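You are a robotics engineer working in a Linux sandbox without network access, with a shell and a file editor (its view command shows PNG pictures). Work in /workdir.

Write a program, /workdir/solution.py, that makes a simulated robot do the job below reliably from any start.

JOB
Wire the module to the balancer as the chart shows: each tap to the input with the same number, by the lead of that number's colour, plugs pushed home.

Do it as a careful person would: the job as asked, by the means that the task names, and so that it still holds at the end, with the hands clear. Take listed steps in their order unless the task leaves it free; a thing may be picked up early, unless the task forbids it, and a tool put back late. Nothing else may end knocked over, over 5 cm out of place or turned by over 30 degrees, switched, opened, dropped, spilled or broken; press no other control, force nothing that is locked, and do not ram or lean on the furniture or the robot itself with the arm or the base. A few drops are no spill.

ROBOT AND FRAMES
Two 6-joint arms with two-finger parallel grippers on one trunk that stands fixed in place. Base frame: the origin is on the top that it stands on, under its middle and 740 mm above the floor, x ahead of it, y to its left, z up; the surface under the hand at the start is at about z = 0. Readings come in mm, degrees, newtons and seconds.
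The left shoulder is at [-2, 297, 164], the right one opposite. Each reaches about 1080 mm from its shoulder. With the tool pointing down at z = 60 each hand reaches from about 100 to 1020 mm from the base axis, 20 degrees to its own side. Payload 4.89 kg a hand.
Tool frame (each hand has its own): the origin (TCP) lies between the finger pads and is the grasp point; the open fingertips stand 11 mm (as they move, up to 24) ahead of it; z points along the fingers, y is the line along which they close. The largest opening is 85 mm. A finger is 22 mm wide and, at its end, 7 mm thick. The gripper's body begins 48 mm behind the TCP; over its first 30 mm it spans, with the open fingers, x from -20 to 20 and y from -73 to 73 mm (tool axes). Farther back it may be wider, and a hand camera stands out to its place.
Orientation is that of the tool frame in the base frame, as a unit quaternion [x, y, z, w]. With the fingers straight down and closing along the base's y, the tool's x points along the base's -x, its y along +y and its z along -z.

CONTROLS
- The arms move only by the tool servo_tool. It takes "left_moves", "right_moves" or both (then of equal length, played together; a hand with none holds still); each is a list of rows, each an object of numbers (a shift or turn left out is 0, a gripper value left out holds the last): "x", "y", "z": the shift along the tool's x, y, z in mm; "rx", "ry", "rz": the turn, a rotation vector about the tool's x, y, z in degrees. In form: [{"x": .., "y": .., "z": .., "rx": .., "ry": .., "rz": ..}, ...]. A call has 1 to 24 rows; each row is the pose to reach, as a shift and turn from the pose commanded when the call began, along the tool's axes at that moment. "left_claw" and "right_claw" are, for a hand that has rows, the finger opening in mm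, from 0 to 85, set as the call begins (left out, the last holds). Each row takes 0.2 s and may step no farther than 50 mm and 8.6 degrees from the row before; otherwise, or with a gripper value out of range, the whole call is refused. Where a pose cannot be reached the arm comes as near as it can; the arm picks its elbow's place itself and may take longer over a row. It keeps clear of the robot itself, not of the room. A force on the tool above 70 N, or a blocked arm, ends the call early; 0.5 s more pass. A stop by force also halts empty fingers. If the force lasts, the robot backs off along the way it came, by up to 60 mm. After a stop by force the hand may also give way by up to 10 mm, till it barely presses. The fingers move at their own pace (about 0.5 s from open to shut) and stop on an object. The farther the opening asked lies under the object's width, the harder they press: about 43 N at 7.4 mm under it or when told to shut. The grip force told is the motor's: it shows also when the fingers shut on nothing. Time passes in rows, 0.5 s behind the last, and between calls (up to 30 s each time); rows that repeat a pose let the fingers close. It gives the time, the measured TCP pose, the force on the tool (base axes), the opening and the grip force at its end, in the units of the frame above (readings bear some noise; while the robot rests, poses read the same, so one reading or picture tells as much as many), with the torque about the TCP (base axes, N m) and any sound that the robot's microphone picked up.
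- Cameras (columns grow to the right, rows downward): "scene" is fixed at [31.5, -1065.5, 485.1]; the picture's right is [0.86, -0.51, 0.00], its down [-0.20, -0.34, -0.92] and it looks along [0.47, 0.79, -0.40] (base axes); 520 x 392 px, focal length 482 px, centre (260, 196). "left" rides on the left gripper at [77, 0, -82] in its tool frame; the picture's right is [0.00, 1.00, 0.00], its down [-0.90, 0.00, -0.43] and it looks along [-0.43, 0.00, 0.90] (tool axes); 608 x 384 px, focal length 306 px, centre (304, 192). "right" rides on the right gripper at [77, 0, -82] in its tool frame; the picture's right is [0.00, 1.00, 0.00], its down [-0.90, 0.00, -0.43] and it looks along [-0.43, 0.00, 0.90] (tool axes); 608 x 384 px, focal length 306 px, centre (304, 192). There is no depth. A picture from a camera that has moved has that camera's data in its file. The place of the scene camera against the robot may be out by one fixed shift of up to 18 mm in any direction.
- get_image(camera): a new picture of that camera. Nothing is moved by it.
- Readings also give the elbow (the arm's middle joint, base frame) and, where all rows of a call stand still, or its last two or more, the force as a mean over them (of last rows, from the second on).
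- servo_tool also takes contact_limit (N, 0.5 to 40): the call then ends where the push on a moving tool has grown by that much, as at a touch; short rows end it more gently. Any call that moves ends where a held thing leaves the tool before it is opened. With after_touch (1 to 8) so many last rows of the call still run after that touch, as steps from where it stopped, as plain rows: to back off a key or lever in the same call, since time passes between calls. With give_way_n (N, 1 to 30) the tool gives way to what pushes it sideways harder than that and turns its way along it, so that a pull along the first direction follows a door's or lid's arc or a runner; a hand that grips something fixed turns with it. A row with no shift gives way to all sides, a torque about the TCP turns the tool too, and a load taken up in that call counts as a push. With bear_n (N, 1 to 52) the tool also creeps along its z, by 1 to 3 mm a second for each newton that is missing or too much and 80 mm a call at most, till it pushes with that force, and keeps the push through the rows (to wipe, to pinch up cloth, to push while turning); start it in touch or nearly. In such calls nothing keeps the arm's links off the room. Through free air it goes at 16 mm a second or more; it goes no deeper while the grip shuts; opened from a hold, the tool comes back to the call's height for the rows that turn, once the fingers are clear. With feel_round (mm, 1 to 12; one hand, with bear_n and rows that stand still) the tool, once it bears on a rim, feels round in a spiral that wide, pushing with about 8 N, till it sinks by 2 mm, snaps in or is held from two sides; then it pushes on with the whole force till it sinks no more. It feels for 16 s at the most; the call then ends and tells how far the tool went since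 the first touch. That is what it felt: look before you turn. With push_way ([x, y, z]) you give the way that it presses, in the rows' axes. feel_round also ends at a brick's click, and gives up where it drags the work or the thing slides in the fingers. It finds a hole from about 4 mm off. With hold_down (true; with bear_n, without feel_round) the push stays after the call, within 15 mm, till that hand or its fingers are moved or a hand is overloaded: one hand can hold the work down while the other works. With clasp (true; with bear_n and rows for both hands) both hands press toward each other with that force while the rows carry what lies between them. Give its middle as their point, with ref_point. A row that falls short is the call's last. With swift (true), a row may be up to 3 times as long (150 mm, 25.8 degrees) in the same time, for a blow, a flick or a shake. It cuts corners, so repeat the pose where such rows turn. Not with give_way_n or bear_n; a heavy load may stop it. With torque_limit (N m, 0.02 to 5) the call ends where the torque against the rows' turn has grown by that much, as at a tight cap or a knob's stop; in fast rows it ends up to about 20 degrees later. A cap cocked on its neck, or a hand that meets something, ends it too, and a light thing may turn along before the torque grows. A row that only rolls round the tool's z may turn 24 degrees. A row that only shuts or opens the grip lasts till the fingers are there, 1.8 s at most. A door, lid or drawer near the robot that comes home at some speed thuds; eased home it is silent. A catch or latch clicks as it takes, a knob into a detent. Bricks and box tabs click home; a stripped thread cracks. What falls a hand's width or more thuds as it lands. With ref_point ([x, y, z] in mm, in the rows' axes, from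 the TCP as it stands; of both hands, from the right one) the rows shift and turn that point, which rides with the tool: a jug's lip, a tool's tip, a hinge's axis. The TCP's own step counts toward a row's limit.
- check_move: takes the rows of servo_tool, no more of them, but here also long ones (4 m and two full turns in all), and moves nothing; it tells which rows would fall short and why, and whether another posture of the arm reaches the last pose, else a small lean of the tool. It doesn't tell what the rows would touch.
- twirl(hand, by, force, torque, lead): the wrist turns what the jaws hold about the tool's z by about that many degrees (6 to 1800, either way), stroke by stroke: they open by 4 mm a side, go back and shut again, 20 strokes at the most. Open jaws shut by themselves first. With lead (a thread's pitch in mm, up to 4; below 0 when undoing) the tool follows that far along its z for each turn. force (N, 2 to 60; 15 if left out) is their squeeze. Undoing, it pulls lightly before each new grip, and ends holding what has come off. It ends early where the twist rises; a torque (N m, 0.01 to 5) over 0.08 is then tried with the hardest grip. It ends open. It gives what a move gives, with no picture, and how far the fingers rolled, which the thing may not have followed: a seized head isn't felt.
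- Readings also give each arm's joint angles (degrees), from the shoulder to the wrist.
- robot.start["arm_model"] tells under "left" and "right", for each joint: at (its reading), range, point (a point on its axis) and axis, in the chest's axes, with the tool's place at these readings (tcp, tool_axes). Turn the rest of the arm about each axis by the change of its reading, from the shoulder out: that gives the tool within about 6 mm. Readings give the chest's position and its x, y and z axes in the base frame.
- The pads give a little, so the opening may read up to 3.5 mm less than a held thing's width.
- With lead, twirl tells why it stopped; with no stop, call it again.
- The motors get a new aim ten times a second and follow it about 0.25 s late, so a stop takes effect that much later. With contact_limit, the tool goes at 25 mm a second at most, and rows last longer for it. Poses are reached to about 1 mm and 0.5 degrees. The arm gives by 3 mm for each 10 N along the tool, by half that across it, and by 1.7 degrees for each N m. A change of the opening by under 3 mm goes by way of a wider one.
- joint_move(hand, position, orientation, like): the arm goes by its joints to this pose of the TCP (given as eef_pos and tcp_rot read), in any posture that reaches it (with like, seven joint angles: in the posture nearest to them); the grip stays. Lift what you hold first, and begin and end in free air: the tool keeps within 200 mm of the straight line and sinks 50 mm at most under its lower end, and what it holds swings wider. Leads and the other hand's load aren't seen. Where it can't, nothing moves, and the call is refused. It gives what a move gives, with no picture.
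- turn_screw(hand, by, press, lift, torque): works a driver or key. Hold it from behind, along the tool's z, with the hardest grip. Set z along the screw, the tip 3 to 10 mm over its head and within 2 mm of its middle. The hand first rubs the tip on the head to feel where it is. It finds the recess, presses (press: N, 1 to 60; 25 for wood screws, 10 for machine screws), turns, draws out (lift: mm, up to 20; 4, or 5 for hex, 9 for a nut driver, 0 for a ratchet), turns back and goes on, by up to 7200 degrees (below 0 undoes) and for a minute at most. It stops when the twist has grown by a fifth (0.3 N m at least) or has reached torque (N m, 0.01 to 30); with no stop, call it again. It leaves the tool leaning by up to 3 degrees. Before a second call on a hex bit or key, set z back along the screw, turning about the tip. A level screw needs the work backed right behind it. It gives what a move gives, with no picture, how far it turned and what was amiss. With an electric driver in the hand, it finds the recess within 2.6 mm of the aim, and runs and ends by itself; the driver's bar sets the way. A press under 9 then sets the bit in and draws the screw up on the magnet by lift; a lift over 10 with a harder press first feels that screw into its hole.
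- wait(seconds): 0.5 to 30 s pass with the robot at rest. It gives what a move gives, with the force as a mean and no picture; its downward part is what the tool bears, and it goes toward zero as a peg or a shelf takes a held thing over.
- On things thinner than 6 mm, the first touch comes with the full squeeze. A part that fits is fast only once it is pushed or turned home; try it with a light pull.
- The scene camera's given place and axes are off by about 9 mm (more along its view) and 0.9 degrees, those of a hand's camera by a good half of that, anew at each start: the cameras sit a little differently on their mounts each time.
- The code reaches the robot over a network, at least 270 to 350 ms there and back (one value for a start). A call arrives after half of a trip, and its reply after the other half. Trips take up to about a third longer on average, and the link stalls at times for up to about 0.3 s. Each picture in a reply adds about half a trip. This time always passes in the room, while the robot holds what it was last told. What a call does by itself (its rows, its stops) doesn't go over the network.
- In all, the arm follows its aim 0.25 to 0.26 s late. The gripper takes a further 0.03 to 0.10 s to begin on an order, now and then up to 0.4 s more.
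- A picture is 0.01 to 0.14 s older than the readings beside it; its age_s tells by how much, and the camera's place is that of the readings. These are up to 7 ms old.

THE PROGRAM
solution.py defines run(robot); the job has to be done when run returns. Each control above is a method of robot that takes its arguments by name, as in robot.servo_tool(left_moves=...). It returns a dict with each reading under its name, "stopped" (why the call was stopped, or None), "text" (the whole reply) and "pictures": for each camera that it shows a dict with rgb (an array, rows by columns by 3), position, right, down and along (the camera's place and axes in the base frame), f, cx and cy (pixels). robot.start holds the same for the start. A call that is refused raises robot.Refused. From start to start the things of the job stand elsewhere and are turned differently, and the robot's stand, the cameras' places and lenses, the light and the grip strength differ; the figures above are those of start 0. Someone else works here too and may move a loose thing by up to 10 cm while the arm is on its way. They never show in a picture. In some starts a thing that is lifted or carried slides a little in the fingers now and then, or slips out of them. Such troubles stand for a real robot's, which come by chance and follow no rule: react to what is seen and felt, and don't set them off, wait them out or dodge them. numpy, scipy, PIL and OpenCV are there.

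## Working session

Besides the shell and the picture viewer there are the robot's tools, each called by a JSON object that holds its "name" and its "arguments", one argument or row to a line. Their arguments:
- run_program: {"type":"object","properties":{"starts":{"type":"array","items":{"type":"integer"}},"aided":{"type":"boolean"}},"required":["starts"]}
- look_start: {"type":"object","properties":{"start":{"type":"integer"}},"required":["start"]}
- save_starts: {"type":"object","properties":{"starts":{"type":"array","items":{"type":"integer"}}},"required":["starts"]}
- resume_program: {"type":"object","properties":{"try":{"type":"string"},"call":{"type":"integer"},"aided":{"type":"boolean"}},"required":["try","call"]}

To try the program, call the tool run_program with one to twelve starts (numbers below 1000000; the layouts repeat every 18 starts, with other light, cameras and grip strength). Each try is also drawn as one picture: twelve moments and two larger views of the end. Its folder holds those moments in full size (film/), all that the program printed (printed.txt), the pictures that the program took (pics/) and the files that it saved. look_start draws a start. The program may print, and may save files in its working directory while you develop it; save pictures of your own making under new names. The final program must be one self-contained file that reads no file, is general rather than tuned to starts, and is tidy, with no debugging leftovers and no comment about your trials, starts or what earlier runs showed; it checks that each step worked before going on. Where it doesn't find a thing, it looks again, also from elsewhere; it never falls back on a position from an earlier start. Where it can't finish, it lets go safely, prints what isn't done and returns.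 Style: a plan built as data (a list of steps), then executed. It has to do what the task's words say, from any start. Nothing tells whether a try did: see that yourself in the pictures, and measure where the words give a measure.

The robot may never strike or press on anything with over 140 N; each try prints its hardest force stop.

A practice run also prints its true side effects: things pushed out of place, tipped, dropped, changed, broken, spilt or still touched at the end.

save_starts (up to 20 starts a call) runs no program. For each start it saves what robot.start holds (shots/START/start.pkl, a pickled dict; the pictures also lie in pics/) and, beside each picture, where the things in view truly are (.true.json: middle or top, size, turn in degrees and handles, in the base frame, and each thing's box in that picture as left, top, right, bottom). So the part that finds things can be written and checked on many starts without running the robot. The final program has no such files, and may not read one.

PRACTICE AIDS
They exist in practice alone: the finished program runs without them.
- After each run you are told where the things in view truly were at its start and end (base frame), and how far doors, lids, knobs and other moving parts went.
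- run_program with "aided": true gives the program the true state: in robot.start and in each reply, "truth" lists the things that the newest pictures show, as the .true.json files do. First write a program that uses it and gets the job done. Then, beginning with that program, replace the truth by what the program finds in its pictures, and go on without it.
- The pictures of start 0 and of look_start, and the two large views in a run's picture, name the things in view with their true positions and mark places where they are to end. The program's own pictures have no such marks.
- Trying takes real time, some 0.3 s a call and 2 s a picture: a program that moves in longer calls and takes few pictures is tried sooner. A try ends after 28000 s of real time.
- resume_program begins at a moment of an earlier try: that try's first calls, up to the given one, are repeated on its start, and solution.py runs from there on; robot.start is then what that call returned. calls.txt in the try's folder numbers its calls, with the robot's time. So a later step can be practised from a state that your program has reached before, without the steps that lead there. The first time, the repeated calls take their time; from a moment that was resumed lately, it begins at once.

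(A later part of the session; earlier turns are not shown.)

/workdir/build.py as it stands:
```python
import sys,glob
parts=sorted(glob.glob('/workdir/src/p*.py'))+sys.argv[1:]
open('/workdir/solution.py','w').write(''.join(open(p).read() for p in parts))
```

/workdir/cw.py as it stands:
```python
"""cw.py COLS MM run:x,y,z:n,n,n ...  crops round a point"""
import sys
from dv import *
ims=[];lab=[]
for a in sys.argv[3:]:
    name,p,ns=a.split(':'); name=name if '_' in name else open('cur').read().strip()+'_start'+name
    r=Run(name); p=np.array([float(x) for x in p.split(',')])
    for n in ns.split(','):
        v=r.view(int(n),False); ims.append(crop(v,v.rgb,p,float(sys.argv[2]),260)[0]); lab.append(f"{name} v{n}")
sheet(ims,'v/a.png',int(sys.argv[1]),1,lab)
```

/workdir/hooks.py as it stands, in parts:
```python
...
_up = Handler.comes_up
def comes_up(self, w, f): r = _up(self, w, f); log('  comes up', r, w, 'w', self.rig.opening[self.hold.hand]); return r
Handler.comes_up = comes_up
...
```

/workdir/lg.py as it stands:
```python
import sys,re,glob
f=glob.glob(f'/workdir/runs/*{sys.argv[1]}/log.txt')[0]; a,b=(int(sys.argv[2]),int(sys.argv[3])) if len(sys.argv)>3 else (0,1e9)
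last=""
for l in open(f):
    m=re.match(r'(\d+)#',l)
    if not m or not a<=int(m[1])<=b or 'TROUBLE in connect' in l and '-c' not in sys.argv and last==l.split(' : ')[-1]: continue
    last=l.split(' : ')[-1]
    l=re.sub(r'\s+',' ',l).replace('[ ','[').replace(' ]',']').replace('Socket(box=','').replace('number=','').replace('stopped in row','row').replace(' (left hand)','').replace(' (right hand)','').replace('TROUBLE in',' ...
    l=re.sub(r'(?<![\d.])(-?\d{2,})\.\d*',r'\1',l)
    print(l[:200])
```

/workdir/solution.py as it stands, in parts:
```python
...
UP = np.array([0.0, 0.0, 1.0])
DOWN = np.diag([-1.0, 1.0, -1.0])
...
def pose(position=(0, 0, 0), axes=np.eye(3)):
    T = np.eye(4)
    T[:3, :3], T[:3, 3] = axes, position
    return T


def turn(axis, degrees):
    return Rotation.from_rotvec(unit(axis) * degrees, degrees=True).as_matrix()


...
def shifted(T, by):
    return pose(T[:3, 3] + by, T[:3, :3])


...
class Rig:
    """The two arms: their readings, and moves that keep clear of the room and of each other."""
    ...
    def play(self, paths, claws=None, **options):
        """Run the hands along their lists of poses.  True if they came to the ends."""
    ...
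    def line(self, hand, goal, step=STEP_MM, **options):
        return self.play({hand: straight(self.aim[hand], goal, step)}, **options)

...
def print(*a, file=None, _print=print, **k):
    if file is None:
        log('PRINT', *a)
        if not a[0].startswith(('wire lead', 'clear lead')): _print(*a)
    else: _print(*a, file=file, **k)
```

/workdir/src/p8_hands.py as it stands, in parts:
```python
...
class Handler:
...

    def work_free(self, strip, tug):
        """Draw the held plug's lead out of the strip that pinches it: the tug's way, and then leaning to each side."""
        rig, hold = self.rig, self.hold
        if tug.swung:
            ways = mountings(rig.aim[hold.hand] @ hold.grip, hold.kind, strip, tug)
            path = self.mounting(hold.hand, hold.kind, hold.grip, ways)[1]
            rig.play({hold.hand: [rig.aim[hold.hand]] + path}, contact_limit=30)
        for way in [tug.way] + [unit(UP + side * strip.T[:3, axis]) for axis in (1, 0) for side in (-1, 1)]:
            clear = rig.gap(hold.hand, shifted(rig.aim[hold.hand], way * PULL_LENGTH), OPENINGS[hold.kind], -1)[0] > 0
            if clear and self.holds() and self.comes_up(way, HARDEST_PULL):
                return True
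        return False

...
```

```bash
cd /workdir && cat src/p2_rig.py
```

```text
# ---------------------------------------------------------------- moving

STEP_MM, STEP_DEGREES = 46.0, 8.3
SWIFT_MM, SWIFT_DEGREES = 75.0, 17.0
LEASH, CARRY_LIMIT = 335.0, 9.0
PARKING = {hand: [pose([x, SIDE[hand] * y, z], DOWN) for x, y, z in
                  ((400, 370, 380), (400, 520, 380), (430, 220, 400), (370, 380, 580), (330, 660, 560), (200, 200, 580),
                   (130, 760, 480))]
           for hand in HANDS}
Load = namedtuple("Load", "clearance anchor leash")


def straight(A, B, step=STEP_MM):
    """Poses on the straight line from A (left out) to B."""
    count = int(max(distance(A[:3, 3], B[:3, 3]) / step, angle_between(A, B) / STEP_DEGREES)) + 1
    swing = Rotation.from_matrix(A[:3, :3].T @ B[:3, :3]).as_rotvec()
    return [pose(A[:3, 3] + t * (B[:3, 3] - A[:3, 3]), A[:3, :3] @ Rotation.from_rotvec(t * swing).as_matrix())
            for t in np.arange(1, count + 1) / count]


def through(stops, step=STEP_MM):
    """Poses on straight lines from the first stop (left out) through the others."""
    return [T for A, B in itertools.pairwise(stops) for T in straight(A, B, step)]


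def sweep(a, b):
    """Roughly how far the hand moves between two sets of joint angles."""
    return np.linalg.norm((a - b) * JOINT_SWEEP, axis=-1)


def joint_line(a, b, step=22.0):
    return np.linspace(a, b, int(sweep(a, b) / step) + 2)[1:]


def joint_path(hand, a, b, step, degrees):
    """Poses of the tool, at most so far apart, as the joints turn evenly from a (left out) to b."""
    poses = place_tool(hand, np.linspace(a, b, 21))
    longest = max(np.linalg.norm(np.diff(poses[:, :3, 3], axis=0), axis=1).max() / step,
                  angle_between(poses[1:], poses[:-1]).max() / degrees)
    return list(place_tool(hand, np.linspace(a, b, int(20 * longest) + 2)[1:]))


def explore(start, goal, allowed, patience, random):
    """Joint angles that lead from start to goal in allowed lines, found by growing a tree from each; or None."""
    trees = [[[start]], [[goal]]]
    for count in range(patience):
        branches, own = {}, count % 2
        target = trees[own][random.integers(len(trees[own]))][-1]
        target = target + random.normal(size=6) * random.choice([25, 60, 130, 260]) / JOINT_SWEEP
        for k in (own, 1 - own):
            branch = trees[k][sweep(np.array([branch[-1] for branch in trees[k]]), target).argmin()]
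            line = joint_line(branch[-1], target)
            free = np.cumprod(allowed(line)).sum()
            if free == len(line) or free > 2:
                target = line[-1] if free == len(line) else line[free - 2]
                branches[k] = branch + [target]
                trees[k].append(branches[k])
            if k not in branches:
                break
        else:
            if free == len(line):
                stops = branches[0] + branches[1][-2::-1]
                kept = [0]
                while kept[-1] < len(stops) - 1:
                    kept.append(next(k for k in range(len(stops) - 1, 0, -1)
                                     if k == kept[-1] + 1 or allowed(joint_line(stops[kept[-1]], stops[k])).all()))
                return [stops[k] for k in kept]
    return None


class Rig:
    """The two arms: their readings, and moves that keep clear of the room and of each other."""

    def __init__(self, robot):
        self.robot = robot
        self.solids, self.loose, self.wiring, self.aside, self.loads, self.mat = [], [], [], {}, {}, {}
        self.at, self.opening, self.squeeze, self.force = {}, {}, {}, {}
        self.stopped, self.pops, self.random = None, 0, np.random.default_rng(0)
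        self.mount = {hand: (np.eye(4), np.zeros(3)) for hand in HANDS}
        self.read(robot.start)
        self.aim = dict(self.at)

    def read(self, reply):
        self.time = reply["t"]
        self.listen(reply)
        for hand in HANDS:
            axes = Rotation.from_quat(reply[hand + "_tcp_rot"]).as_matrix()
            self.at[hand] = pose(reply[hand + "_eef_pos"] + self.mount[hand][1], axes)
            self.opening[hand], self.squeeze[hand] = reply[hand + "_grip_width"], reply[hand + "_grip_force"]
            self.force[hand] = np.array(reply[hand + "_wrist_force"])

    def listen(self, reply):
        """Count the sounds of plugs that come out of their sockets."""
        self.pops += any(line.startswith("heard") and "pop" in line for line in reply.get("text", "").splitlines())

    def adopt(self, mounts):
        """Take over each camera's place on its hand and each arm's shift against the bench."""
        for hand in HANDS:
            change = mounts[hand][1] - self.mount[hand][1]
            self.at[hand], self.aim[hand] = shifted(self.at[hand], change), shifted(self.aim[hand], change)
        self.mount = mounts

    def picture(self, hand):
        reply = self.robot.get_image(camera=hand)
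        self.listen(reply)
        return View(hand, reply["pictures"][hand], self)

    def play(self, paths, claws=None, **options):
        """Run the hands along their lists of poses.  True if they came to the ends."""
        count = max(len(path) for path in paths.values())
        paths = {hand: list(path) + [path[-1]] * (count - len(path)) for hand, path in paths.items()}
        arguments = {hand + "_claw": float(opening) for hand, opening in (claws or {}).items()}
        first = 0
        while first < count:
            last = first + 1
            while last < min(count, first + 24) and all(
                    angle_between(self.aim[hand], path[last]) < 165 for hand, path in paths.items()):
                last += 1
            for hand, path in paths.items():
                arguments[hand + "_moves"] = [self.row(inverse(self.aim[hand]) @ T) for T in path[first:last]]
            try:
                reply = self.robot.servo_tool(**arguments, **options)
            except self.robot.Refused as refusal:
                raise Trouble(f"a move was refused: {refusal}")
            self.read(reply)
            self.stopped = reply["stopped"]
            arrived = self.stopped is None
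            for hand, path in paths.items():
                at, goal = self.at[hand], path[last - 1]
                off = max(distance(at[:3, 3], goal[:3, 3]) - 0.5 * np.linalg.norm(self.force[hand]), 3 * angle_between(at, goal))
                arrived &= off < 14
                if self.stopped and angle_between(self.aim[hand], goal) < 1 and angle_between(at, goal) < 2:
                    self.aim[hand] = pose(at[:3, 3], goal[:3, :3])
                else:
                    short = off > 4 or f"{hand} hand out of reach" in reply["text"]
                    self.aim[hand] = at if self.stopped or short or "bear_n" in options else goal
            if not arrived:
                return False
            arguments, first = {}, last
        return True

    @staticmethod
    def row(T):
        values = np.concatenate([T[:3, 3], Rotation.from_matrix(T[:3, :3]).as_rotvec(degrees=True)])
        return dict(zip(("x", "y", "z", "rx", "ry", "rz"), map(float, values)))

    def line(self, hand, goal, step=STEP_MM, **options):
        return self.play({hand: straight(self.aim[hand], goal, step)}, **options)

    def settle(self, hand, goal, tolerance, limit):
        """Go to the goal and nudge the hand till its readings agree.  False if it touched something."""
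        if not self.line(hand, goal, contact_limit=limit):
            return False
        for _ in range(5):
            error = carry(goal, [0, 0, 35]) - carry(self.at[hand], [0, 0, 35])
            if np.linalg.norm(error - 0.6 * goal[:3, 2] * (error @ goal[:3, 2])) < tolerance:
                break
            if not self.line(hand, shifted(self.aim[hand], 0.65 * error), contact_limit=limit):
                return False
        return True

    def claw(self, hand, opening):
        self.play({hand: [self.aim[hand]]}, {hand: opening})
        return self.opening[hand]

    def furnish(self, solids, loose, wiring):
        """Take note of what the arms must not touch, and of the spaces where loose and wired leads may be."""
        self.solids, self.loose, self.wiring = solids, loose + wiring, wiring
        for hand in HANDS:
            parked = [posture(hand, T, 85) for T in PARKING[hand][3:]]
            self.aside[hand] = [arm for arm in parked if room_gap(arm, solids, 8)[0] > 0]

    def gap(self, hand, poses, opening, margin=8.0, other=None):
        """For each pose, the room to spare; the other arm stands as given, or else makes way as best it can."""
        own = posture(hand, poses, opening)
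        apart = np.max([arms_gap(own, arm) for arm in ([other] if other else self.aside[OTHER[hand]])], axis=0)
        above = [(space.gap(own.links[:, FOREARM_BALLS]) - LINK_RADII[FOREARM_BALLS]).min(axis=1) for space in self.wiring]
        return np.min([room_gap(own, self.solids, margin), self_gap(own), apart, own.slack, *above], axis=0)

    def headroom(self, hand, poses, opening, spaces=None):
        """For each pose, how far the hand is above these spaces, or else above all where leads and plugs may be."""
        own = posture(hand, poses, opening)
        return np.min([(space.gap(own.hand) - own.radii).min(axis=1) for space in spaces or self.loose], axis=0)

    def standing(self, hand):
        return posture(hand, self.aim[hand], self.opening[hand])

    def corridor(self, hand, goal, opening):
        """A test of joint angles on the way to the goal: clear of all things, above the loose leads except at
        the ends, and within reach of a held lead's other end."""
        other, load = self.standing(OTHER[hand]), self.loads.get(hand, Load(0.0, None, 0.0))
        ends = np.array([self.aim[hand], goal])
        end_joints, end_headroom = solve_arm(hand, ends)[0], self.headroom(hand, ends, opening)
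        cramped = min(self.gap(hand, ends[0], opening, -2, other)[0] - 1.5, 0)

        def allowed(joints):
            poses, away = place_tool(hand, joints), sweep(joints[:, None], end_joints)
            good = self.gap(hand, poses, opening, np.minimum(0.1 * away.min(axis=1) - 2, 8), other) >= cramped * (away[:, 0] < 200)
            aside = np.linalg.norm(poses[:, None, :2, 3] - ends[:, :2, 3], axis=2)
            good &= self.headroom(hand, poses, opening) > np.minimum((end_headroom + 1.5 * aside - 12).min(axis=1), load.clearance - 6)
            if load.anchor is not None:
                leash = max(load.leash, distance(ends[0, :3, 3], load.anchor) + 15)
                good &= np.linalg.norm(poses[:, :3, 3] - load.anchor, axis=1) < leash
            return good

        return allowed

    def route(self, hand, goal, opening, patience):
        """A clear path to the goal: up, across and down if that will do, or else any that can be found."""
        allowed, clearance = self.corridor(hand, goal, opening), self.loads[hand].clearance if hand in self.loads else 0
        first, last = solve_arm(hand, [self.aim[hand], goal])[0]
        if not allowed(last[None])[0] or distance(place_tool(hand, last[None])[0], goal) > 0.1:
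            return None
        ends = []
        for T in (self.aim[hand], goal):
            raised = [shifted(T, UP * by) for by in range(0, 260, 10)]
            ends.append(raised[np.argmax(self.headroom(hand, raised, opening) > clearance + 2)])
        top = max(T[2, 3] for T in ends)
        for way in [ends] + [[shifted(T, UP * (top + rise - T[2, 3])) for T in ends] for rise in (0, 30, 80)]:
            stops = [first, *solve_arm(hand, way)[0], last]
            if allowed(np.vstack([joint_line(a, b) for a, b in itertools.pairwise(stops)])).all():
                break
        else:
            stops = explore(first, last, allowed, patience, self.random)
        if stops is None:
            return None
        steps = (STEP_MM, STEP_DEGREES) if hand in self.loads else (SWIFT_MM, SWIFT_DEGREES)
        legs = [joint_path(hand, a, b, *steps) for a, b in itertools.pairwise(stops) if sweep(a, b) > 0.01] or [[goal]]
        return [T for leg in legs for T in leg + leg[-1:] * (hand not in self.loads)]

    def go(self, hand, goal, patience, claw=None):
        """Go to the goal if there is a route; with a plug or among the wiring, feel for a caught lead on the way."""
        early = claw is not None and claw < self.opening[hand] + 2
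        opening = claw if early else self.opening[hand]
        path = self.route(hand, goal, opening, patience)
        if path is None:
            return False
        low = (self.headroom(hand, [self.aim[hand]] + path, opening, self.wiring) < 0) | (hand in self.loads)
        for careful, part in itertools.groupby(zip(low[:-1] | low[1:], path), key=lambda stop: stop[0]):
            start, part = self.aim[hand], [T for _, T in part]
            manner = {"contact_limit": CARRY_LIMIT} if careful else {"swift": True}
            arrived = self.play({hand: through([start] + part) if careful else part}, {hand: claw} if early else None, **manner)
            if self.stopped:
                if careful and hand not in self.loads:
                    self.unhook(hand, start)
                raise Trouble(f"the {hand} hand was stopped on its way")
            if not arrived:
                self.ease(hand)
                return False
        if claw is not None and not early:
            self.claw(hand, claw)
        return True

    def ease(self, hand):
        """Move an arm that has fallen short a little, whichever way gives it the most room."""
        here = self.aim[hand]
        poses = place_tool(hand, solve_arm(hand, here)[0] + self.random.normal(size=(80, 6)) * 20 / JOINT_SWEEP)
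        room = self.gap(hand, poses, self.opening[hand], 4, self.standing(OTHER[hand]))
        merit = np.minimum(room, 60) + np.minimum(poses[:, 2, 3] - here[2, 3], 0) + self.random.uniform(0, 6, len(poses))
        self.line(hand, poses[merit.argmax()], contact_limit=CARRY_LIMIT)

    def unhook(self, hand, start):
        """Take an empty hand that a lead has caught back to where it started, a little aside, and out along its fingers."""
        aside = shifted(start, [*self.random.uniform(-20, 20, 2), 0])
        detour = [aside, backed(aside, 70)]
        clear = self.gap(hand, through([start] + detour, 20), self.opening[hand], 2, self.standing(OTHER[hand])).min() > 0
        self.play({hand: through([self.aim[hand], start] + detour * bool(clear))}, contact_limit=CARRY_LIMIT)

    def travel(self, hand, goal, claw=None):
        """Take the hand to the goal; the other hand, if it is empty, makes way."""
        other = OTHER[hand]
        fixed = self.standing(other) if other in self.loads else None
        if self.gap(hand, goal, self.opening[hand] if claw is None else claw, -2, fixed)[0] > 0:
            for patience in (0, 100, 250):
                if patience > 100 and not self.loads:
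                    self.park(hand, [self.aim[other]])
                if patience and fixed is None:
                    line = joint_line(*solve_arm(hand, [self.aim[hand], goal])[0], 120)
                    self.park(other, [*place_tool(hand, line), shifted(goal, UP * 80)])
                if self.go(hand, goal, patience, claw):
                    return
        raise NoWay(f"the {hand} hand finds no clear way")

    def park(self, hand, wanted):
        """Take an empty hand well away from the poses that are wanted for the other one."""
        other = posture(OTHER[hand], wanted, 85)
        places = [self.aim[hand]] + [T for T in PARKING[hand] if self.gap(hand, T, 85)[0] > 0]
        merit = np.array([min(arms_gap(posture(hand, T, 85), other).min(), 120)
                          - 0.04 * distance(T[:3, 3], self.aim[hand][:3, 3]) for T in places])
        for k in itertools.takewhile(lambda k: k > 0, np.argsort(-merit)[:4]):
            if self.go(hand, places[k], 80):
                return
```

```bash
cd /workdir && cat > e14.py <<'EOF'


def run(robot):
    rig = Rig(robot); ims = []
    def snap(label):
        im = robot.get_image(camera='right')['pictures']['right']['rgb'][150:, 104:504].copy()
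        cv2.putText(im, f"{label} w{rig.opening['right']}", (5, 18), 0, 0.55, (255, 0, 255), 2); ims.append(im)
    def claw(w):
        rig.play({'right': [rig.aim['right']] * 6}, {'right': w}); print('claw', w, rig.opening['right'], rig.squeeze['right'], rig.stopped)
    rig.line('right', shifted(rig.aim['right'], UP * 80))
    home = pose([430, -640, 120], DOWN); rig.line('right', home)
    for w in (85, 0, 85):
        claw(w); snap(f'claw {w}')
    for w, tilt, force in ((0, 45, 10), (0, -45, 10), (30, 45, 20), (30, -45, 20), (85, 45, 25), (85, -45, 25), (85, 0, 25), (0, 0, 25)):
        claw(w)
        T = pose([430, -640, 75], turn([1, 0, 0], tilt) @ DOWN); rig.line('right', shifted(T, UP * 45)); rig.line('right', T)
        rig.line('right', shifted(T, UP * -80), 2, contact_limit=force)
        print('pressed', w, tilt, rig.at['right'][:3, 3], rig.force['right'], rig.opening['right'], rig.stopped); snap(f'press {w} {tilt}')
        rig.line('right', shifted(T, UP * 45)); claw(85); snap('after')
        if rig.opening['right'] > 80: break
    while len(ims) % 4: ims.append(ims[0] * 0)
    cv2.imwrite('sheet.png', np.vstack([np.hstack(ims[k:k + 4]) for k in range(0, len(ims), 4)])[..., ::-1])
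EOF
python3 build.py e14.py && tail -3 solution.py | cut -c1-80
```

```text
        if rig.opening['right'] > 80: break
    while len(ims) % 4: ims.append(ims[0] * 0)
    cv2.imwrite('sheet.png', np.vstack([np.hstack(ims[k:k + 4]) for k in range(0
```

{"name": "resume_program", "arguments": {
  "try": "026_start9",
  "call": 79
}}

```text
refused: try: one of 035_start74, 036_start95, 036_start97, 036_start104, 036_start90, 036_start96, 036_start93, 036_start94, 036_start100, 036_start106, 036_start92, 036_start91
```

```bash
cd /workdir && python3 build.py && for s in 036_start92 036_start93 035_start74 035_start75 035_start77 035_start80 035_start81 035_start84 035_start87 034_start55 034_start59; do echo "== $s"; python3 lg.py $s 0 6000 | grep -E "free [a-z]+ tug|seize (sides|ends|length)|work_free|comes up True" | sed -E 's/#[0-9]+//; s/ open.*//; s/ F .*//; s/merit //' | awk '/ free /{printf "\n%s %s %s", $1,$3,$5; next} {$1=""; printf "%s", $0}' | sed 's/seize //; s/work_free //; s/comes up //' | cut -c1-130; echo; done
```

```text
== 036_start92

410 yellow 0 ends left 4.14 [-12 4.4 5.4] [0. 0. 1.] 0 True 32
457 yellow 1 sides right 19 [-12 5.2 8.7] [0.9 0. 0.4] 0 True 13 True [0.9 0. 0.4] w 13

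== 036_start93

172 white 0 length right 18 [-12 -39 8.9] [0. 0. 1.] 0 True 50 True [0. 0. 1.] w 50
276 yellow 0 ends right -0.17 [-18 19 8.2] [0. 0. 1.] 0 True 32
322 yellow 1 length right 14 [-16 17 8.5] [0.9 0. 0.4] 0 True 50
371 yellow 2 length right 18 [-15 18 9.6] [0.9 0. 0.4] 0 False 50 True [-0. 0.7 0.7] w 50

== 035_start74

370 yellow 0 length left 13 [-11 5.5 2.7] [0. 0. 1.] 0 True 50 True w 50

== 035_start75

151 white 0 length right 18 [-13 -39 10] [0. 0. 1.] 0 True 49
268 yellow 0 length right 10 [-17 17 6.4] [0. 0. 1.] 0 True 50
315 yellow 1 ends right 6.19 [-18 19 11] [0.9 -0. 0.4] 0 True 32
365 yellow 2 length right 16 [-17 20 9.6] [0.9 -0. 0.4] 0 False 50
417 yellow 3 sides left 16 [-17 21 10] [0. 0. 1.] 0 True 13
458 yellow 4 sides right 19 [-17 24 8.7] [0.9 -0. 0.4] 0 True 13
522 yellow 5 sides right 20 [-18 24 6.8] [0. 0. 1.] 90 True 13
570 yellow 6 sides left 16 [-16 22 6.4] [-0.7 0. 0.7] 0 True 13
631 yellow 7 length right 16 [-19 22 5.6] [0.7 -0. 0.7] 0 True 49 True w 49
2736 white 1 sides right 22 [-12 -38 11] [0.9 -0. 0.4] 0 True 13 True w 13

== 035_start77

206 white 0 length left 10 [-13 -44 5.5] [0. 0. 1.] 0 True 50
254 white 1 ends right -10 [-15 -43 8.6] [0.9 -0. 0.4] 0 True 32
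317 white 2 length right -3.38
375 white 3 length left -5.11 [-16 -43 5.9] [0. 0. 1.] 0 True 50
430 white 4 ends right -11 [-16 -42 11] [0.9 -0. 0.4] 0 True 31
487 white 5 ends right -10
525 white 6 ends right -10
568 white 7 ends right -12
620 white 8 ends right -12
669 white 9 ends right -10
3321 white 10 length right 10 [-15 -43 7.6] [0.9 -0. 0.4] 0 False 50
3386 white 11 length right 9.73 [-15 -43 6.9] [0. 0. 1.] 0 True 50
3456 white 12 length right 11 [-15 -45 4.2] [0.9 -0. 0.4] 0 True 50
3517 white 13 ends right 3.56 [-15 -43 9.5] [0. 0. 1.] 90 True 32
3579 white 14 ends right 3.03 [-15 -43 8.5] [-0.7 0. 0.7] 0 True 31
3644 white 15 ends right 4.15 [-16 -42 10] [0.7 -0. 0.7] 0 True 32
3701 white 16 sides left 15 [-14 -44 8.7] [0. 0. 1.] 0 True 12
3782 white 17 sides right 22 [-12 -40 8.2] [0.9 -0. 0.4] 0 True 13
3888 white 18 sides left 14 [-12 -39 9.4] [0.9 -0. 0.4] 0 False 13
4168 white 19 sides right 23 [-5.2 -38 10] [0. 0. 1.] 0 True 13
4247 white 20 sides left 17

== 035_start80

64 black 0 length left 6.7 [16 34 2.] [0. 0. 1.] 0 True 50
98 black 1 sides left 18 [17 34 5.3] [-0.9 0. 0.4] 0 True 12
146 black 2 sides left 19 [20 36 3.9] [-0.9 0. 0.4] 0 False 12
183 black 3 sides left 20 [20 37 4.4] [0. 0. 1.] 0 True 13 True w 12

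== 035_start81

141 blue 0 length right 4.64 [11 -53 6.5] [0. 0. 1.] 0 True 49 True w 49
675 brown 0 ends right 4.96 True w 33
1148 brown 1 length left 8.83 True w 50

== 035_start84

189 green 0 length right 14 [-11 80 10] [0. 0. 1.] 0 True 50 True w 50

== 035_start87

98 red 0 length left -2.2 [-18 -65 9.3] [0. 0. 1.] 0 True 50
145 red 1 sides left 21 [-19 -65 9.1] [0.9 0. 0.4] 0 True 13
197 red 2 sides right 18 [-18 -66 6.8] [0.9 0. 0.4] 0 False 12
257 red 3 sides left 20 [-19 -65 9.1] [0. 0. 1.] 0 True 13
316 red 4 length left 19 [-16 -65 12] [0.9 0. 0.4] 0 True 50 True w 49
389 red 5 length left 18 [13 -79 13] [0. 0. 1.] 90 True 49 True w 49

== 034_start55
 ends right 2.89 [-16 8.5 7.3] [0. 0. 1.] 0 True 31 seize sides right 10 seize sides right 12 seize sides right 13 seize sides rig

== 034_start59
 length left 11 [-14 -43 5.7] [0. 0. 1.] 0 True 50 seize ends right -14 work_free [-15 -44 9.6] [0.9 0. 0.4] 0 True 32 seize lengt
```

```bash
cd /workdir; python3 cw.py 4 110 95:185,-260,12:38,39,40,44 91:395,-320,20:30,31,306,307
```

```text
(no output)
```

View /workdir/v/a.png

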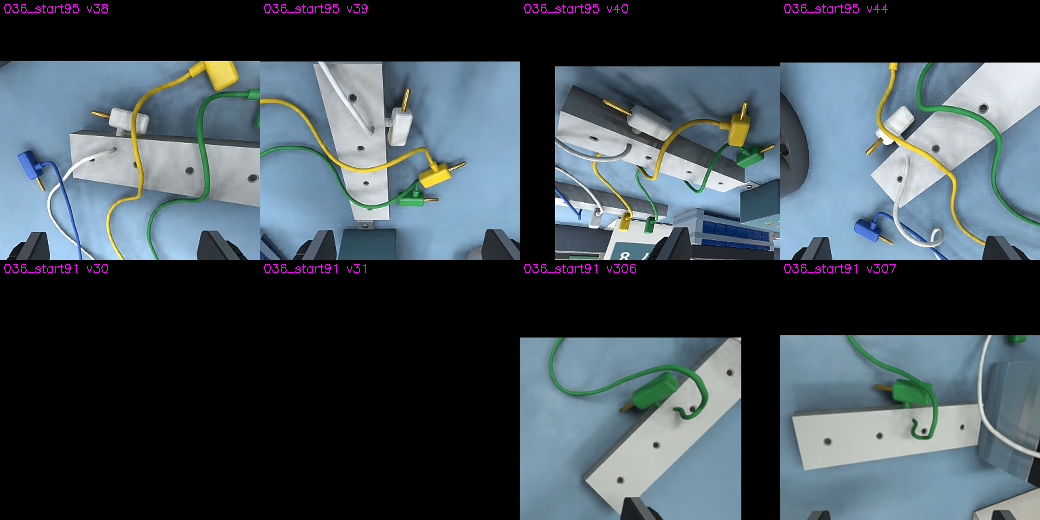

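```bash
cd /workdir && sed -n 30,200p src/p7_grasp.py; sed -n 1,60p dv.py | cut -c1-220; sed -n 60,140p hooks.py | cut -c1-240
```

```text
        shares = view.shares[..., :8].copy()
        shares[..., PAINT_INDEX["yellow"]] += view.shares[..., PAINT_INDEX["gold"]]
        shares = cv2.morphologyEx(shares, cv2.MORPH_OPEN, np.ones((3, 3), np.uint8))
        pixels = view.project(points)
        body, pin = (part.hit(view.eye, points - view.eye)[0] for part in parts)
        seen = view.sees(points, 0) & (np.minimum(body, pin) > 1)
        alive &= ~seen[:, None] | (view.sample(shares, pixels) > 100)
        telling = np.tile(seen[:, None], 8)
        telling[:, PAINT_INDEX["white"]] &= np.isinf(view.sample(view.known_depth, pixels))
        telling[:, PAINT_INDEX["yellow"]] &= np.isinf(pin)
        telling[:, PAINT_INDEX[colour]] &= np.isinf(body)
        cells, alive, votes = (a[alive.any(axis=1)] for a in (cells, alive, votes + telling))
    points = corner + 2.0 * cells
    alive &= (votes >= 2) & (np.min([part.gap(points) for part in parts], axis=0) > 2)[:, None]
    for flags in alive.T:
        grid = np.zeros(shape, bool)
        grid[tuple(cells[flags].T)] = True
        lumps = ndimage.label(grid, np.ones((3, 3, 3)))[0][tuple(cells[flags].T)]
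        flags[flags] = np.bincount(lumps)[lumps] >= 16
    kept, own = alive.any(axis=1), alive[:, PAINT_INDEX[colour]]
    return Clutter(points[kept], own[kept], (own & (votes[:, PAINT_INDEX[colour]] >= 3))[kept])


def lead_course(T, near, far_end):
    """Where the plug's lead ends, its bearing a little way from the plug, and the angle between the two."""
    here, way, lead = carry(T, LEAD_ROOT), T[:3, 0], near.points[near.own]
    for _ in range(7):
        offsets = lead - here
        lengths = np.linalg.norm(offsets, axis=1)
        ahead = offsets[(lengths > 6) & (lengths < 14) & (offsets @ way > 0.4 * lengths)]
        if len(ahead) >= 3:
            here, way = here + ahead.mean(axis=0), unit(ahead.mean(axis=0))
    run = (here - T[:3, 3] + 50 * way) * [1, 1, 0]
    start = bearing(run) if np.linalg.norm(run) > 25 else heading(T)
    if far_end is None:
        far_end = T[:3, 3] + turn(UP, start) @ [250, 0, 0]
    return Course(far_end, start, wrapped(start - bearing(far_end - T[:3, 3])))


def reaching(point, z, x, depth):
    """The tool pose whose fingertips reach this far past the point."""
    return pose(point + (depth - TIP) * unit(z), frame(z, x))


def top_grips(pitches=(0,), depths=(24,)):
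    """Grips from behind on the narrow sides of the body, as tool poses in the plug's frame."""
    return [reaching(np.array([0, 0, depth - 11 * abs(np.sin(np.radians(pitch))) - BODY[2]]), turn([0, 1, 0], pitch) @ UP,
                     np.array([side, 0.0, 0.0]), 0) for side in (-1, 1) for pitch in pitches for depth in depths]


def off_the_mat(tool, opening):
    """The tool pose, drawn back as far as it takes for the fingertips to clear the mat, and how far that is."""
    lowest = carry(tool, finger_points(opening))[:, 2].min()
    by = max(0.9 - lowest, 0) / max(-tool[2, 2], 0.1)
    return backed(tool, by), by


def grasp_options(T):
    """Ways to take a plug, as (kind, tool pose, opening, cost)."""
    pin, options = T[:3, 2], []
    for grip in top_grips((0, -16, 16, -32, 32), (24, 18, 14)):
        cost = 2.5 * (grip[0, 0] > 0) + 5 * abs(grip[0, 2]) + 0.2 * abs(grip[2, 3] + 16)
        options += [("top", T @ grip, opening, cost + 0.2 * (23 - opening)) for opening in (23, 19)]
    if abs(pin[2]) < 0.8:
        square, upright = frame(pin, -UP)[:, 0], np.degrees(np.arcsin(pin[2]))
        for roll, pitch in itertools.product((0, -12, 12, -25, 25, -40, 40), (0, upright, -14, 14, -28, 28)):
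            z = turn(pin, roll) @ turn(np.cross(pin, square), pitch) @ square
            for along, depth, opening in itertools.product((30.5, 32.5), (3.5, 7), (17, 11)):
                tool, _ = off_the_mat(reaching(carry(T, [0, 0, along]), z, -pin, depth), opening)
                held = carry(inverse(tool) @ T, PIN_POINTS)
                hold = np.sort(np.minimum(TIP - held[:, 2], 5) * (np.abs(held[:, 0]) < 11.5))[-4:]
                if hold.min() > 1.6:
                    options.append(("pin", tool, opening, 6 + 0.04 * abs(pitch) + 0.5 * (along - 30.5) - 0.8 * hold.mean()
                                    + 0.25 * (17 - opening)))
    for axis, along, side, lean in itertools.product((0, 1), (0, -9), (-1, 1), (0, -30, 30)):
        if abs(T[2, axis]) < 0.6 and (axis, along) != (0, 0):
            z = turn(T[:3, axis], lean) @ frame(T[:3, axis], -UP)[:, 0]
            tool, by = off_the_mat(reaching(carry(T, [0, 0, along]), z, side * np.cross(T[:3, axis], z), 5), 25)
            options += [("body", backed(tool, more), 25, 11 + 0.3 * (by + more)) for more in (0, 3) if by + more < 6]
    return options


def lead_options(T, near, anchor, leaning):
    """Ways to take a plug by its lead, not far along that, and well away from the anchor of its other end."""
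    leans = [-UP] + [turn(UP, yaw) @ turn([0, 1, 0], 28) @ -UP for yaw in range(0, 360, 90) if leaning]
    lead, options = near.points[near.sure], []
    stops = np.vstack([carry(T, LEAD_ROOT), lead[np.unique(lead // 9, axis=0, return_index=True)[1]]])
    hops = np.linalg.norm(stops[:, None] - stops, axis=2)
    for point, along in zip(stops[1:], dijkstra(hops * np.where(hops < 20, 1, 2.5), indices=0)[1:]):
        piece = lead[np.linalg.norm(lead - point, axis=1) < 9]
        if len(piece) >= 10 and (anchor is None or distance(point, anchor) > 75):
            point = piece.mean(axis=0)
            _, extent, (way, *_) = np.linalg.svd(piece - point, full_matrices=False)
            if extent[1] < 0.55 * extent[0]:
                for side, z, (depth, opening) in itertools.product((-1, 1), leans, ((12, 19), (12, 13), (7, 13))):
                    if abs(z @ way) < 0.8:
                        tool, by = off_the_mat(reaching(point, z, side * way, depth), opening)
                        options.append(("lead", tool, opening, 12.5 + 0.05 * along - 0.22 * (depth - by) - 0.1 * (opening - 13)))
    return options


def face_options(T, kind, places, least):
    """Ways to close on two opposite faces of a plug, covering at least these shares of them.

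    The places are those of the fingertips: how far aside of the second face's middle, and how far past it."""
    faces, options = carry(T, FACES[kind]), []
    first, second = faces.mean(axis=1)
    square, tip = unit(second - first), fingertip(distance(first, second))
    for closing in [square] + [turn(axis, by) @ square for axis in (UP, np.cross(UP, square)) for by in (-11, 11)]:
        middle = second + closing * ((first - second) @ closing) / 2
        for lean, side, (aside, depth) in itertools.product(range(-48, 49, 12), (-1, 1), places):
            z = turn(closing, lean) @ frame(closing, -UP)[:, 0]
            x = side * np.cross(closing, z)
            tool = reaching(middle + aside * x, z, x, depth + TIP - tip)
            local = carry(inverse(tool), faces)
            cover = np.mean((np.abs(local[..., 0]) < 11) & (local[..., 2] < tip), axis=1)
            if all(cover > least) and carry(tool, finger_points(round(distance(first, second))))[:, 2].min() > 0:
                options.append((kind, tool, OPENINGS[kind], 90 * (1 - closing @ square) - 25 * min(*cover, 0.75) + 5 * (kind != "sides")))
    return options


def freeing_options(T, off=0.0):
    """Ways to take a plug whose boot points into a strip: by its narrow sides, by its whole length, or by its body's ends.

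    If it lies some way off from this pose, then only by its sides, for that grip turns it into place."""
    sides = face_options(T, "sides", list(itertools.product((0, -4, 4), (1, 4, 7, 10))), 0.42)
    if off:
        return [(kind, tool, opening + round(2 * off), cost + 0.2 * off) for kind, tool, opening, cost in sides]
    return (sides + face_options(T, "length", list(itertools.product((0, -3.5, 3.5, -7, 7, -9, 9), (4, 7))), (0.3, 0.7))
            + face_options(T, "ends", [(aside, -2) for aside in (0, -4, 4, -7, 7, -10, 10)], 0.16))


@functools.cache
def finger_points(opening):
    """Points on the outside of both fingers (tool frame)."""
    cells = np.array(list(itertools.product((-1, 0, 1), (-1, 1), (-0.3, 0.3, 0.7, 1))))
    points = np.vstack([middle + cells * size / 2 for middle, size in list(finger_blocks(opening))[:2]])
    return np.vstack([points, points * [1, -1, 1]])


def rank_grasps(rig, T, options, near, most=300):
    """Those of the ways to take this plug that the hands can make amid the clutter near it, the best first."""
    things = [solid for solid in rig.solids if solid.gap(T[:3, 3]) < 200]
    plug = carry(T, np.vstack([np.mgrid[-1:1.1:0.5, -1:1.1:0.5, -1:1.1:0.25].reshape(3, -1).T * BODY, BOOT_POINTS[:4]]))
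    rated = []
    apart = ~near.own | (Box(T @ pose([12, 0, BOOT_AT]), [16, 4, 4]).gap(near.points) > 5)
    points, own = near.points[apart], near.own[apart]
    for kind, tool, opening, cost in options:
        slant = np.degrees(np.arccos(np.clip(-tool[2, 2], -1, 1)))
        fingers = carry(tool, finger_points(opening))
        room = min([thing.gap(fingers).min() for thing in things] + [9])
        if slant > 52 or fingers[:, 2].min() < 0.6 or room < 0.8:
            continue
        back = inverse(tool)
        widths = {"pin": (4, opening), "lead": (4, opening), "sides": (opening,)}.get(kind, ())
        if any(hand_gap(carry(back, plug), width).min() < 1.2 + (kind == "pin") for width in widths):
            continue
        local = carry(back, points)
        local, same = (a[(np.abs(local[:, 0]) < 19) & (local[:, 2] < TIP + 4)] for a in (local, own))
        if kind == "lead":
            local = local[~same | (np.abs(local[:, 1]) > 5)]
        gaps = np.sort(np.append(hand_gap(local, opening), [9] * 5))
        caught = (np.abs(local[:, 0]) < 11.5) & (np.abs(local[:, 1]) < opening / 2) & (local[:, 2] < TIP - 0.5)
        caught &= np.abs(local[:, 1]) > SHUT_TO.get(kind, 0) / 2 + 2 * (kind in ("length", "ends")) - 0.1
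        merit = np.clip(gaps[4], 0, 3) + 1.2 * min(room, 3) - cost - 0.07 * slant
        merit -= np.hypot(7 * min(np.sum(gaps < 0) / 25, 1.5), 13 * min(caught.sum() / 16, 1))
        rated.append((merit, kind, tool, opening))
    rated = sorted(rated, key=lambda option: -option[0])
    grasps = []
    for hand, kind in itertools.product(HANDS, WIDTHS):
        best = [option for option in rated if option[1] == kind][:most]
from lib import *
import pickle
def load(path):
    d=pickle.load(open(path,'rb')); vs=[]
    for x in d['views']:
        v=View.__new__(View); v.__dict__.update(x); vs.append(v)
        if 'png' in x: v.rgb=cv2.imdecode(x['png'],1)
    for h in HANDS:
        m=[np.median(v.rgb[:240:4,::4],axis=(0,1)) for v in vs[:13] if v.hand==h]
        for v in vs:
            if v.hand==h and not hasattr(v,'mat'): v.mat=np.median(m,axis=0)
    d['views']=vs; return d
def sheet(ims,out,cols,sc=1,labels=None):
    ims=[cv2.resize(np.ascontiguousarray(i),None,fx=sc,fy=sc,interpolation=cv2.INTER_CUBIC if sc>1 else cv2.INTER_AREA) for i in ims]
    H=max(i.shape[0] for i in ims);W=max(i.shape[1] for i in ims)
    rows=(len(ims)+cols-1)//cols
    M=np.zeros((rows*H,cols*W,3),np.uint8)
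    for k,i in enumerate(ims):
        if i.ndim==2: i=np.dstack([i]*3)
        i=i.copy()
        if labels: cv2.putText(i,str(labels[k]),(3,12),0,0.4,(255,0,255),1)
        M[k//cols*H:k//cols*H+i.shape[0],k%cols*W:k%cols*W+i.shape[1]]=i
    cv2.imwrite(out,M[...,::-1])
def ortho(v,x0,x1,y0,y1,z,res=1.0,grid=50):
    xs=np.arange(x1,x0,-res); ys=np.arange(y1,y0,-res)
    X,Y=np.meshgrid(xs,ys,indexing='ij')
    p=v.project(np.dstack([X,Y,np.full_like(X,z)])).astype(np.float32)
    im=cv2.remap(v.rgb,p[...,0],p[...,1],cv2.INTER_CUBIC)
    if grid:
        for x in range(int(np.ceil(x0/grid))*grid,int(x1),grid):
            r=int((x1-x)/res); im[min(r,len(xs)-1),::4]=(255,0,0); cv2.putText(im,str(x),(0,r),0,0.35,(255,255,0),1)
        for y in range(int(np.ceil(y0/grid))*grid,int(y1),grid):
            c=int((y1-y)/res); im[::4,min(c,len(ys)-1)]=(255,0,0); cv2.putText(im,str(y),(c,im.shape[0]-3),0,0.35,(255,255,0),1)
    return im
def draw_box(im,v,b,col=(255,0,255),sc=1):
    c=b.corners()
    for i in range(8):
        for j in range(i+1,8):
            if bin(i^j).count('1')==1:
                P=c[i]+np.linspace(0,1,12)[:,None]*(c[j]-c[i]); P=P[v.depth(P)>20]
                if len(P)>1: cv2.polylines(im,[np.round(((v.project(P)+.5)*sc-.5)*16).astype(np.int32)],False,col,1,cv2.LINE_AA,4)
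import json,glob
def truth(s):
    out=[]
    for f in sorted(glob.glob(f'/workdir/shots/{s%18}/pics/*.true.json')):
        t=json.load(open(f)); t=t if isinstance(t,list) else t['things']
        for x in t:
            if 'plug' in x['name'] and not any(distance(x['centre'],o['centre'])<3 for o in out): out.append(x)
    return out
def scatter(sets,xr,yr,size=600,step=(.1,.1)):
    im=np.full((size,size,3),235,np.uint8)
    fx=lambda x:((x-xr[0])/(xr[1]-xr[0])*(size-1)); fy=lambda y:((yr[1]-y)/(yr[1]-yr[0])*(size-1))
    for x in np.arange(np.ceil(xr[0]/step[0])*step[0],xr[1],step[0]): im[:,int(fx(x))]=200; cv2.putText(im,f'{x:.2g}' if abs(x)>1e-6 else '0',(int(fx(x)),size-3),0,.35,(0,0,0))
    for y in np.arange(np.ceil(yr[0]/step[1])*step[1],yr[1],step[1]): im[int(fy(y))]=200; cv2.putText(im,f'{y:.2g}' if abs(y)>1e-6 else '0',(0,int(fy(y))),0,.35,(0,0,0))
    for x,y,c in sets:
        X=np.clip(fx(x),0,size-2).astype(int);Y=np.clip(fy(y),0,size-2).astype(int)
        for a in (0,1):
            for b in (0,1): im[Y+a,X+b]=c
    return im
PAINT=dict(black=(0,0,0),brown=(120,70,30),red=(230,0,0),orange=(255,130,0),yellow=(220,220,0),green=(0,170,0),blue=(0,0,255),white=(255,0,255),gold=(0,230,230),mat=(130,160,190),teal=(0,110,110),grey=(140,140,140))
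traced(Job, 'study', lambda s, l, p: (p,))
traced(Handler, 'seize', lambda s, g, T, c, co, a, st=None: (g.kind, g.hand, 'merit', g.merit, 'open', g.opening, 'slant', np.degrees(np.arccos(-g.T[2, 2])), 'wound', int(co.bend), int(wrapped(heading(T) - co.start)), 'anchor', a))
traced(Handler, 'lift'); traced(Handler, 'work_free', lambda s, k, w: (carry(inverse(k.T), carry(s.plug(), BOOT_END)), w.way, w.twist, w.swung, s.rig.opening[s.hold.hand], 'F', s.rig.force[s.hold.hand]))
traced(Handler, 'receive', lambda s, k, g: (s.plug()[:3, 3],)); traced(Handler, 'tow', lambda s, p, side: (p,)); traced(Bench, 'find_module_again')
_shut = Handler.shut
def shut(self, hand, kind): r = _shut(self, hand, kind); r or log('  shut', hand, kind, self.rig.opening[hand], 'view', self.bench.look(hand).n); return r
_claw = Rig.claw
def claw(self, hand, to):
    r = _claw(self, hand, to)
    if to == 14: log('  light', r, self.squeeze[hand])
    return r
Rig.claw = claw
Handler.shut = shut
_follow = Bench.keep_to_rings
def follow_module(self, views):
    old = self.rows['module'].copy(); r = _follow(self, views); d = (self.rows['module'] - old) * [1, 1, 57.3]
    if not r or np.abs(d).max() > 1: log('  module', r, d)
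    return r
Bench.keep_to_rings = follow_module
_label = Bench.label_seen
def label_seen(self, view):
    r = _label(self, view); log('  label', view.n, None if r is None else (r - self.rows['module']) * [1, 1, 57.3]); return r
Bench.label_seen = label_seen
_travel = Rig.travel
def travel(self, hand, goal, claw=None):
    try: return _travel(self, hand, goal, claw)
    except NoWay:
        if hand in self.loads or self.loads:
            log('  noway', hand, goal[:3, 3], 'from', self.aim[hand][:3, 3])
            with open('noway.pkl', 'ab') as f: pickle.dump(dict(t=STATE['t'], hand=hand, goal=goal, claw=claw, aim=dict(self.aim), opening=dict(self.opening), loads={h: tuple(l) for h, l in self.loads.items()}), f)
        raise
Rig.travel = travel
traced(Handler, 'hand_over'); traced(Handler, 'insert', lambda s, k: (k,)); traced(Handler, 'put_down', lambda s, p, o: (p,)); traced(Handler, 'give_up')
_press = Handler.press
def press(self, k): r = _press(self, k); log('press', k, r, 'HIGH' if r > HOME_WITHIN else 'MISSING' if r < -3.5 else ''); return r
Handler.press = press
_push = Handler.push_in
def push_in(self, home): n = STATE['snaps']; r = _push(self, home); log('  pushed', self.height(home), 'snap', STATE['snaps'] - n, 'F', self.rig.force[self.hold.hand][2], 'boot', int(heading(home)), 'winding', int(self.hold.winding(self.rig
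_gauge = Handler.gauge
def gauge(self, k, home, sw): g = self.hold.grip; r = _gauge(self, k, home, sw); log('  gauge', r, (self.hold.grip - g)[2, 3], 'sweep', sw); return r
_choose = Job.choose
def choose(self, lead, plug): r = _choose(self, lead, plug); log('  choice', [v.n for v in plug.views], r.merit, r.grasp and r.grasp.kind, r.direct); return r
Job.choose = choose
Handler.gauge = gauge
_up = Handler.comes_up
def comes_up(self, w, f): r = _up(self, w, f); log('  comes up', r, w, 'w', self.rig.opening[self.hold.hand]); return r
Handler.comes_up = comes_up
Handler.push_in = push_in
_run = run
def run(robot):
    try: _run(Spy(robot))
    except TimeoutError: print('dev time limit')
    finally: import resource; log('cpu', time.process_time(), 'MB', resource.getrusage(0).ru_maxrss // 1000)
def print(*a, file=None, _print=print, **k):
    if file is None:
        log('PRINT', *a)
        if not a[0].startswith(('wire lead', 'clear lead')): _print(*a)
    else: _print(*a, file=file, **k)
```

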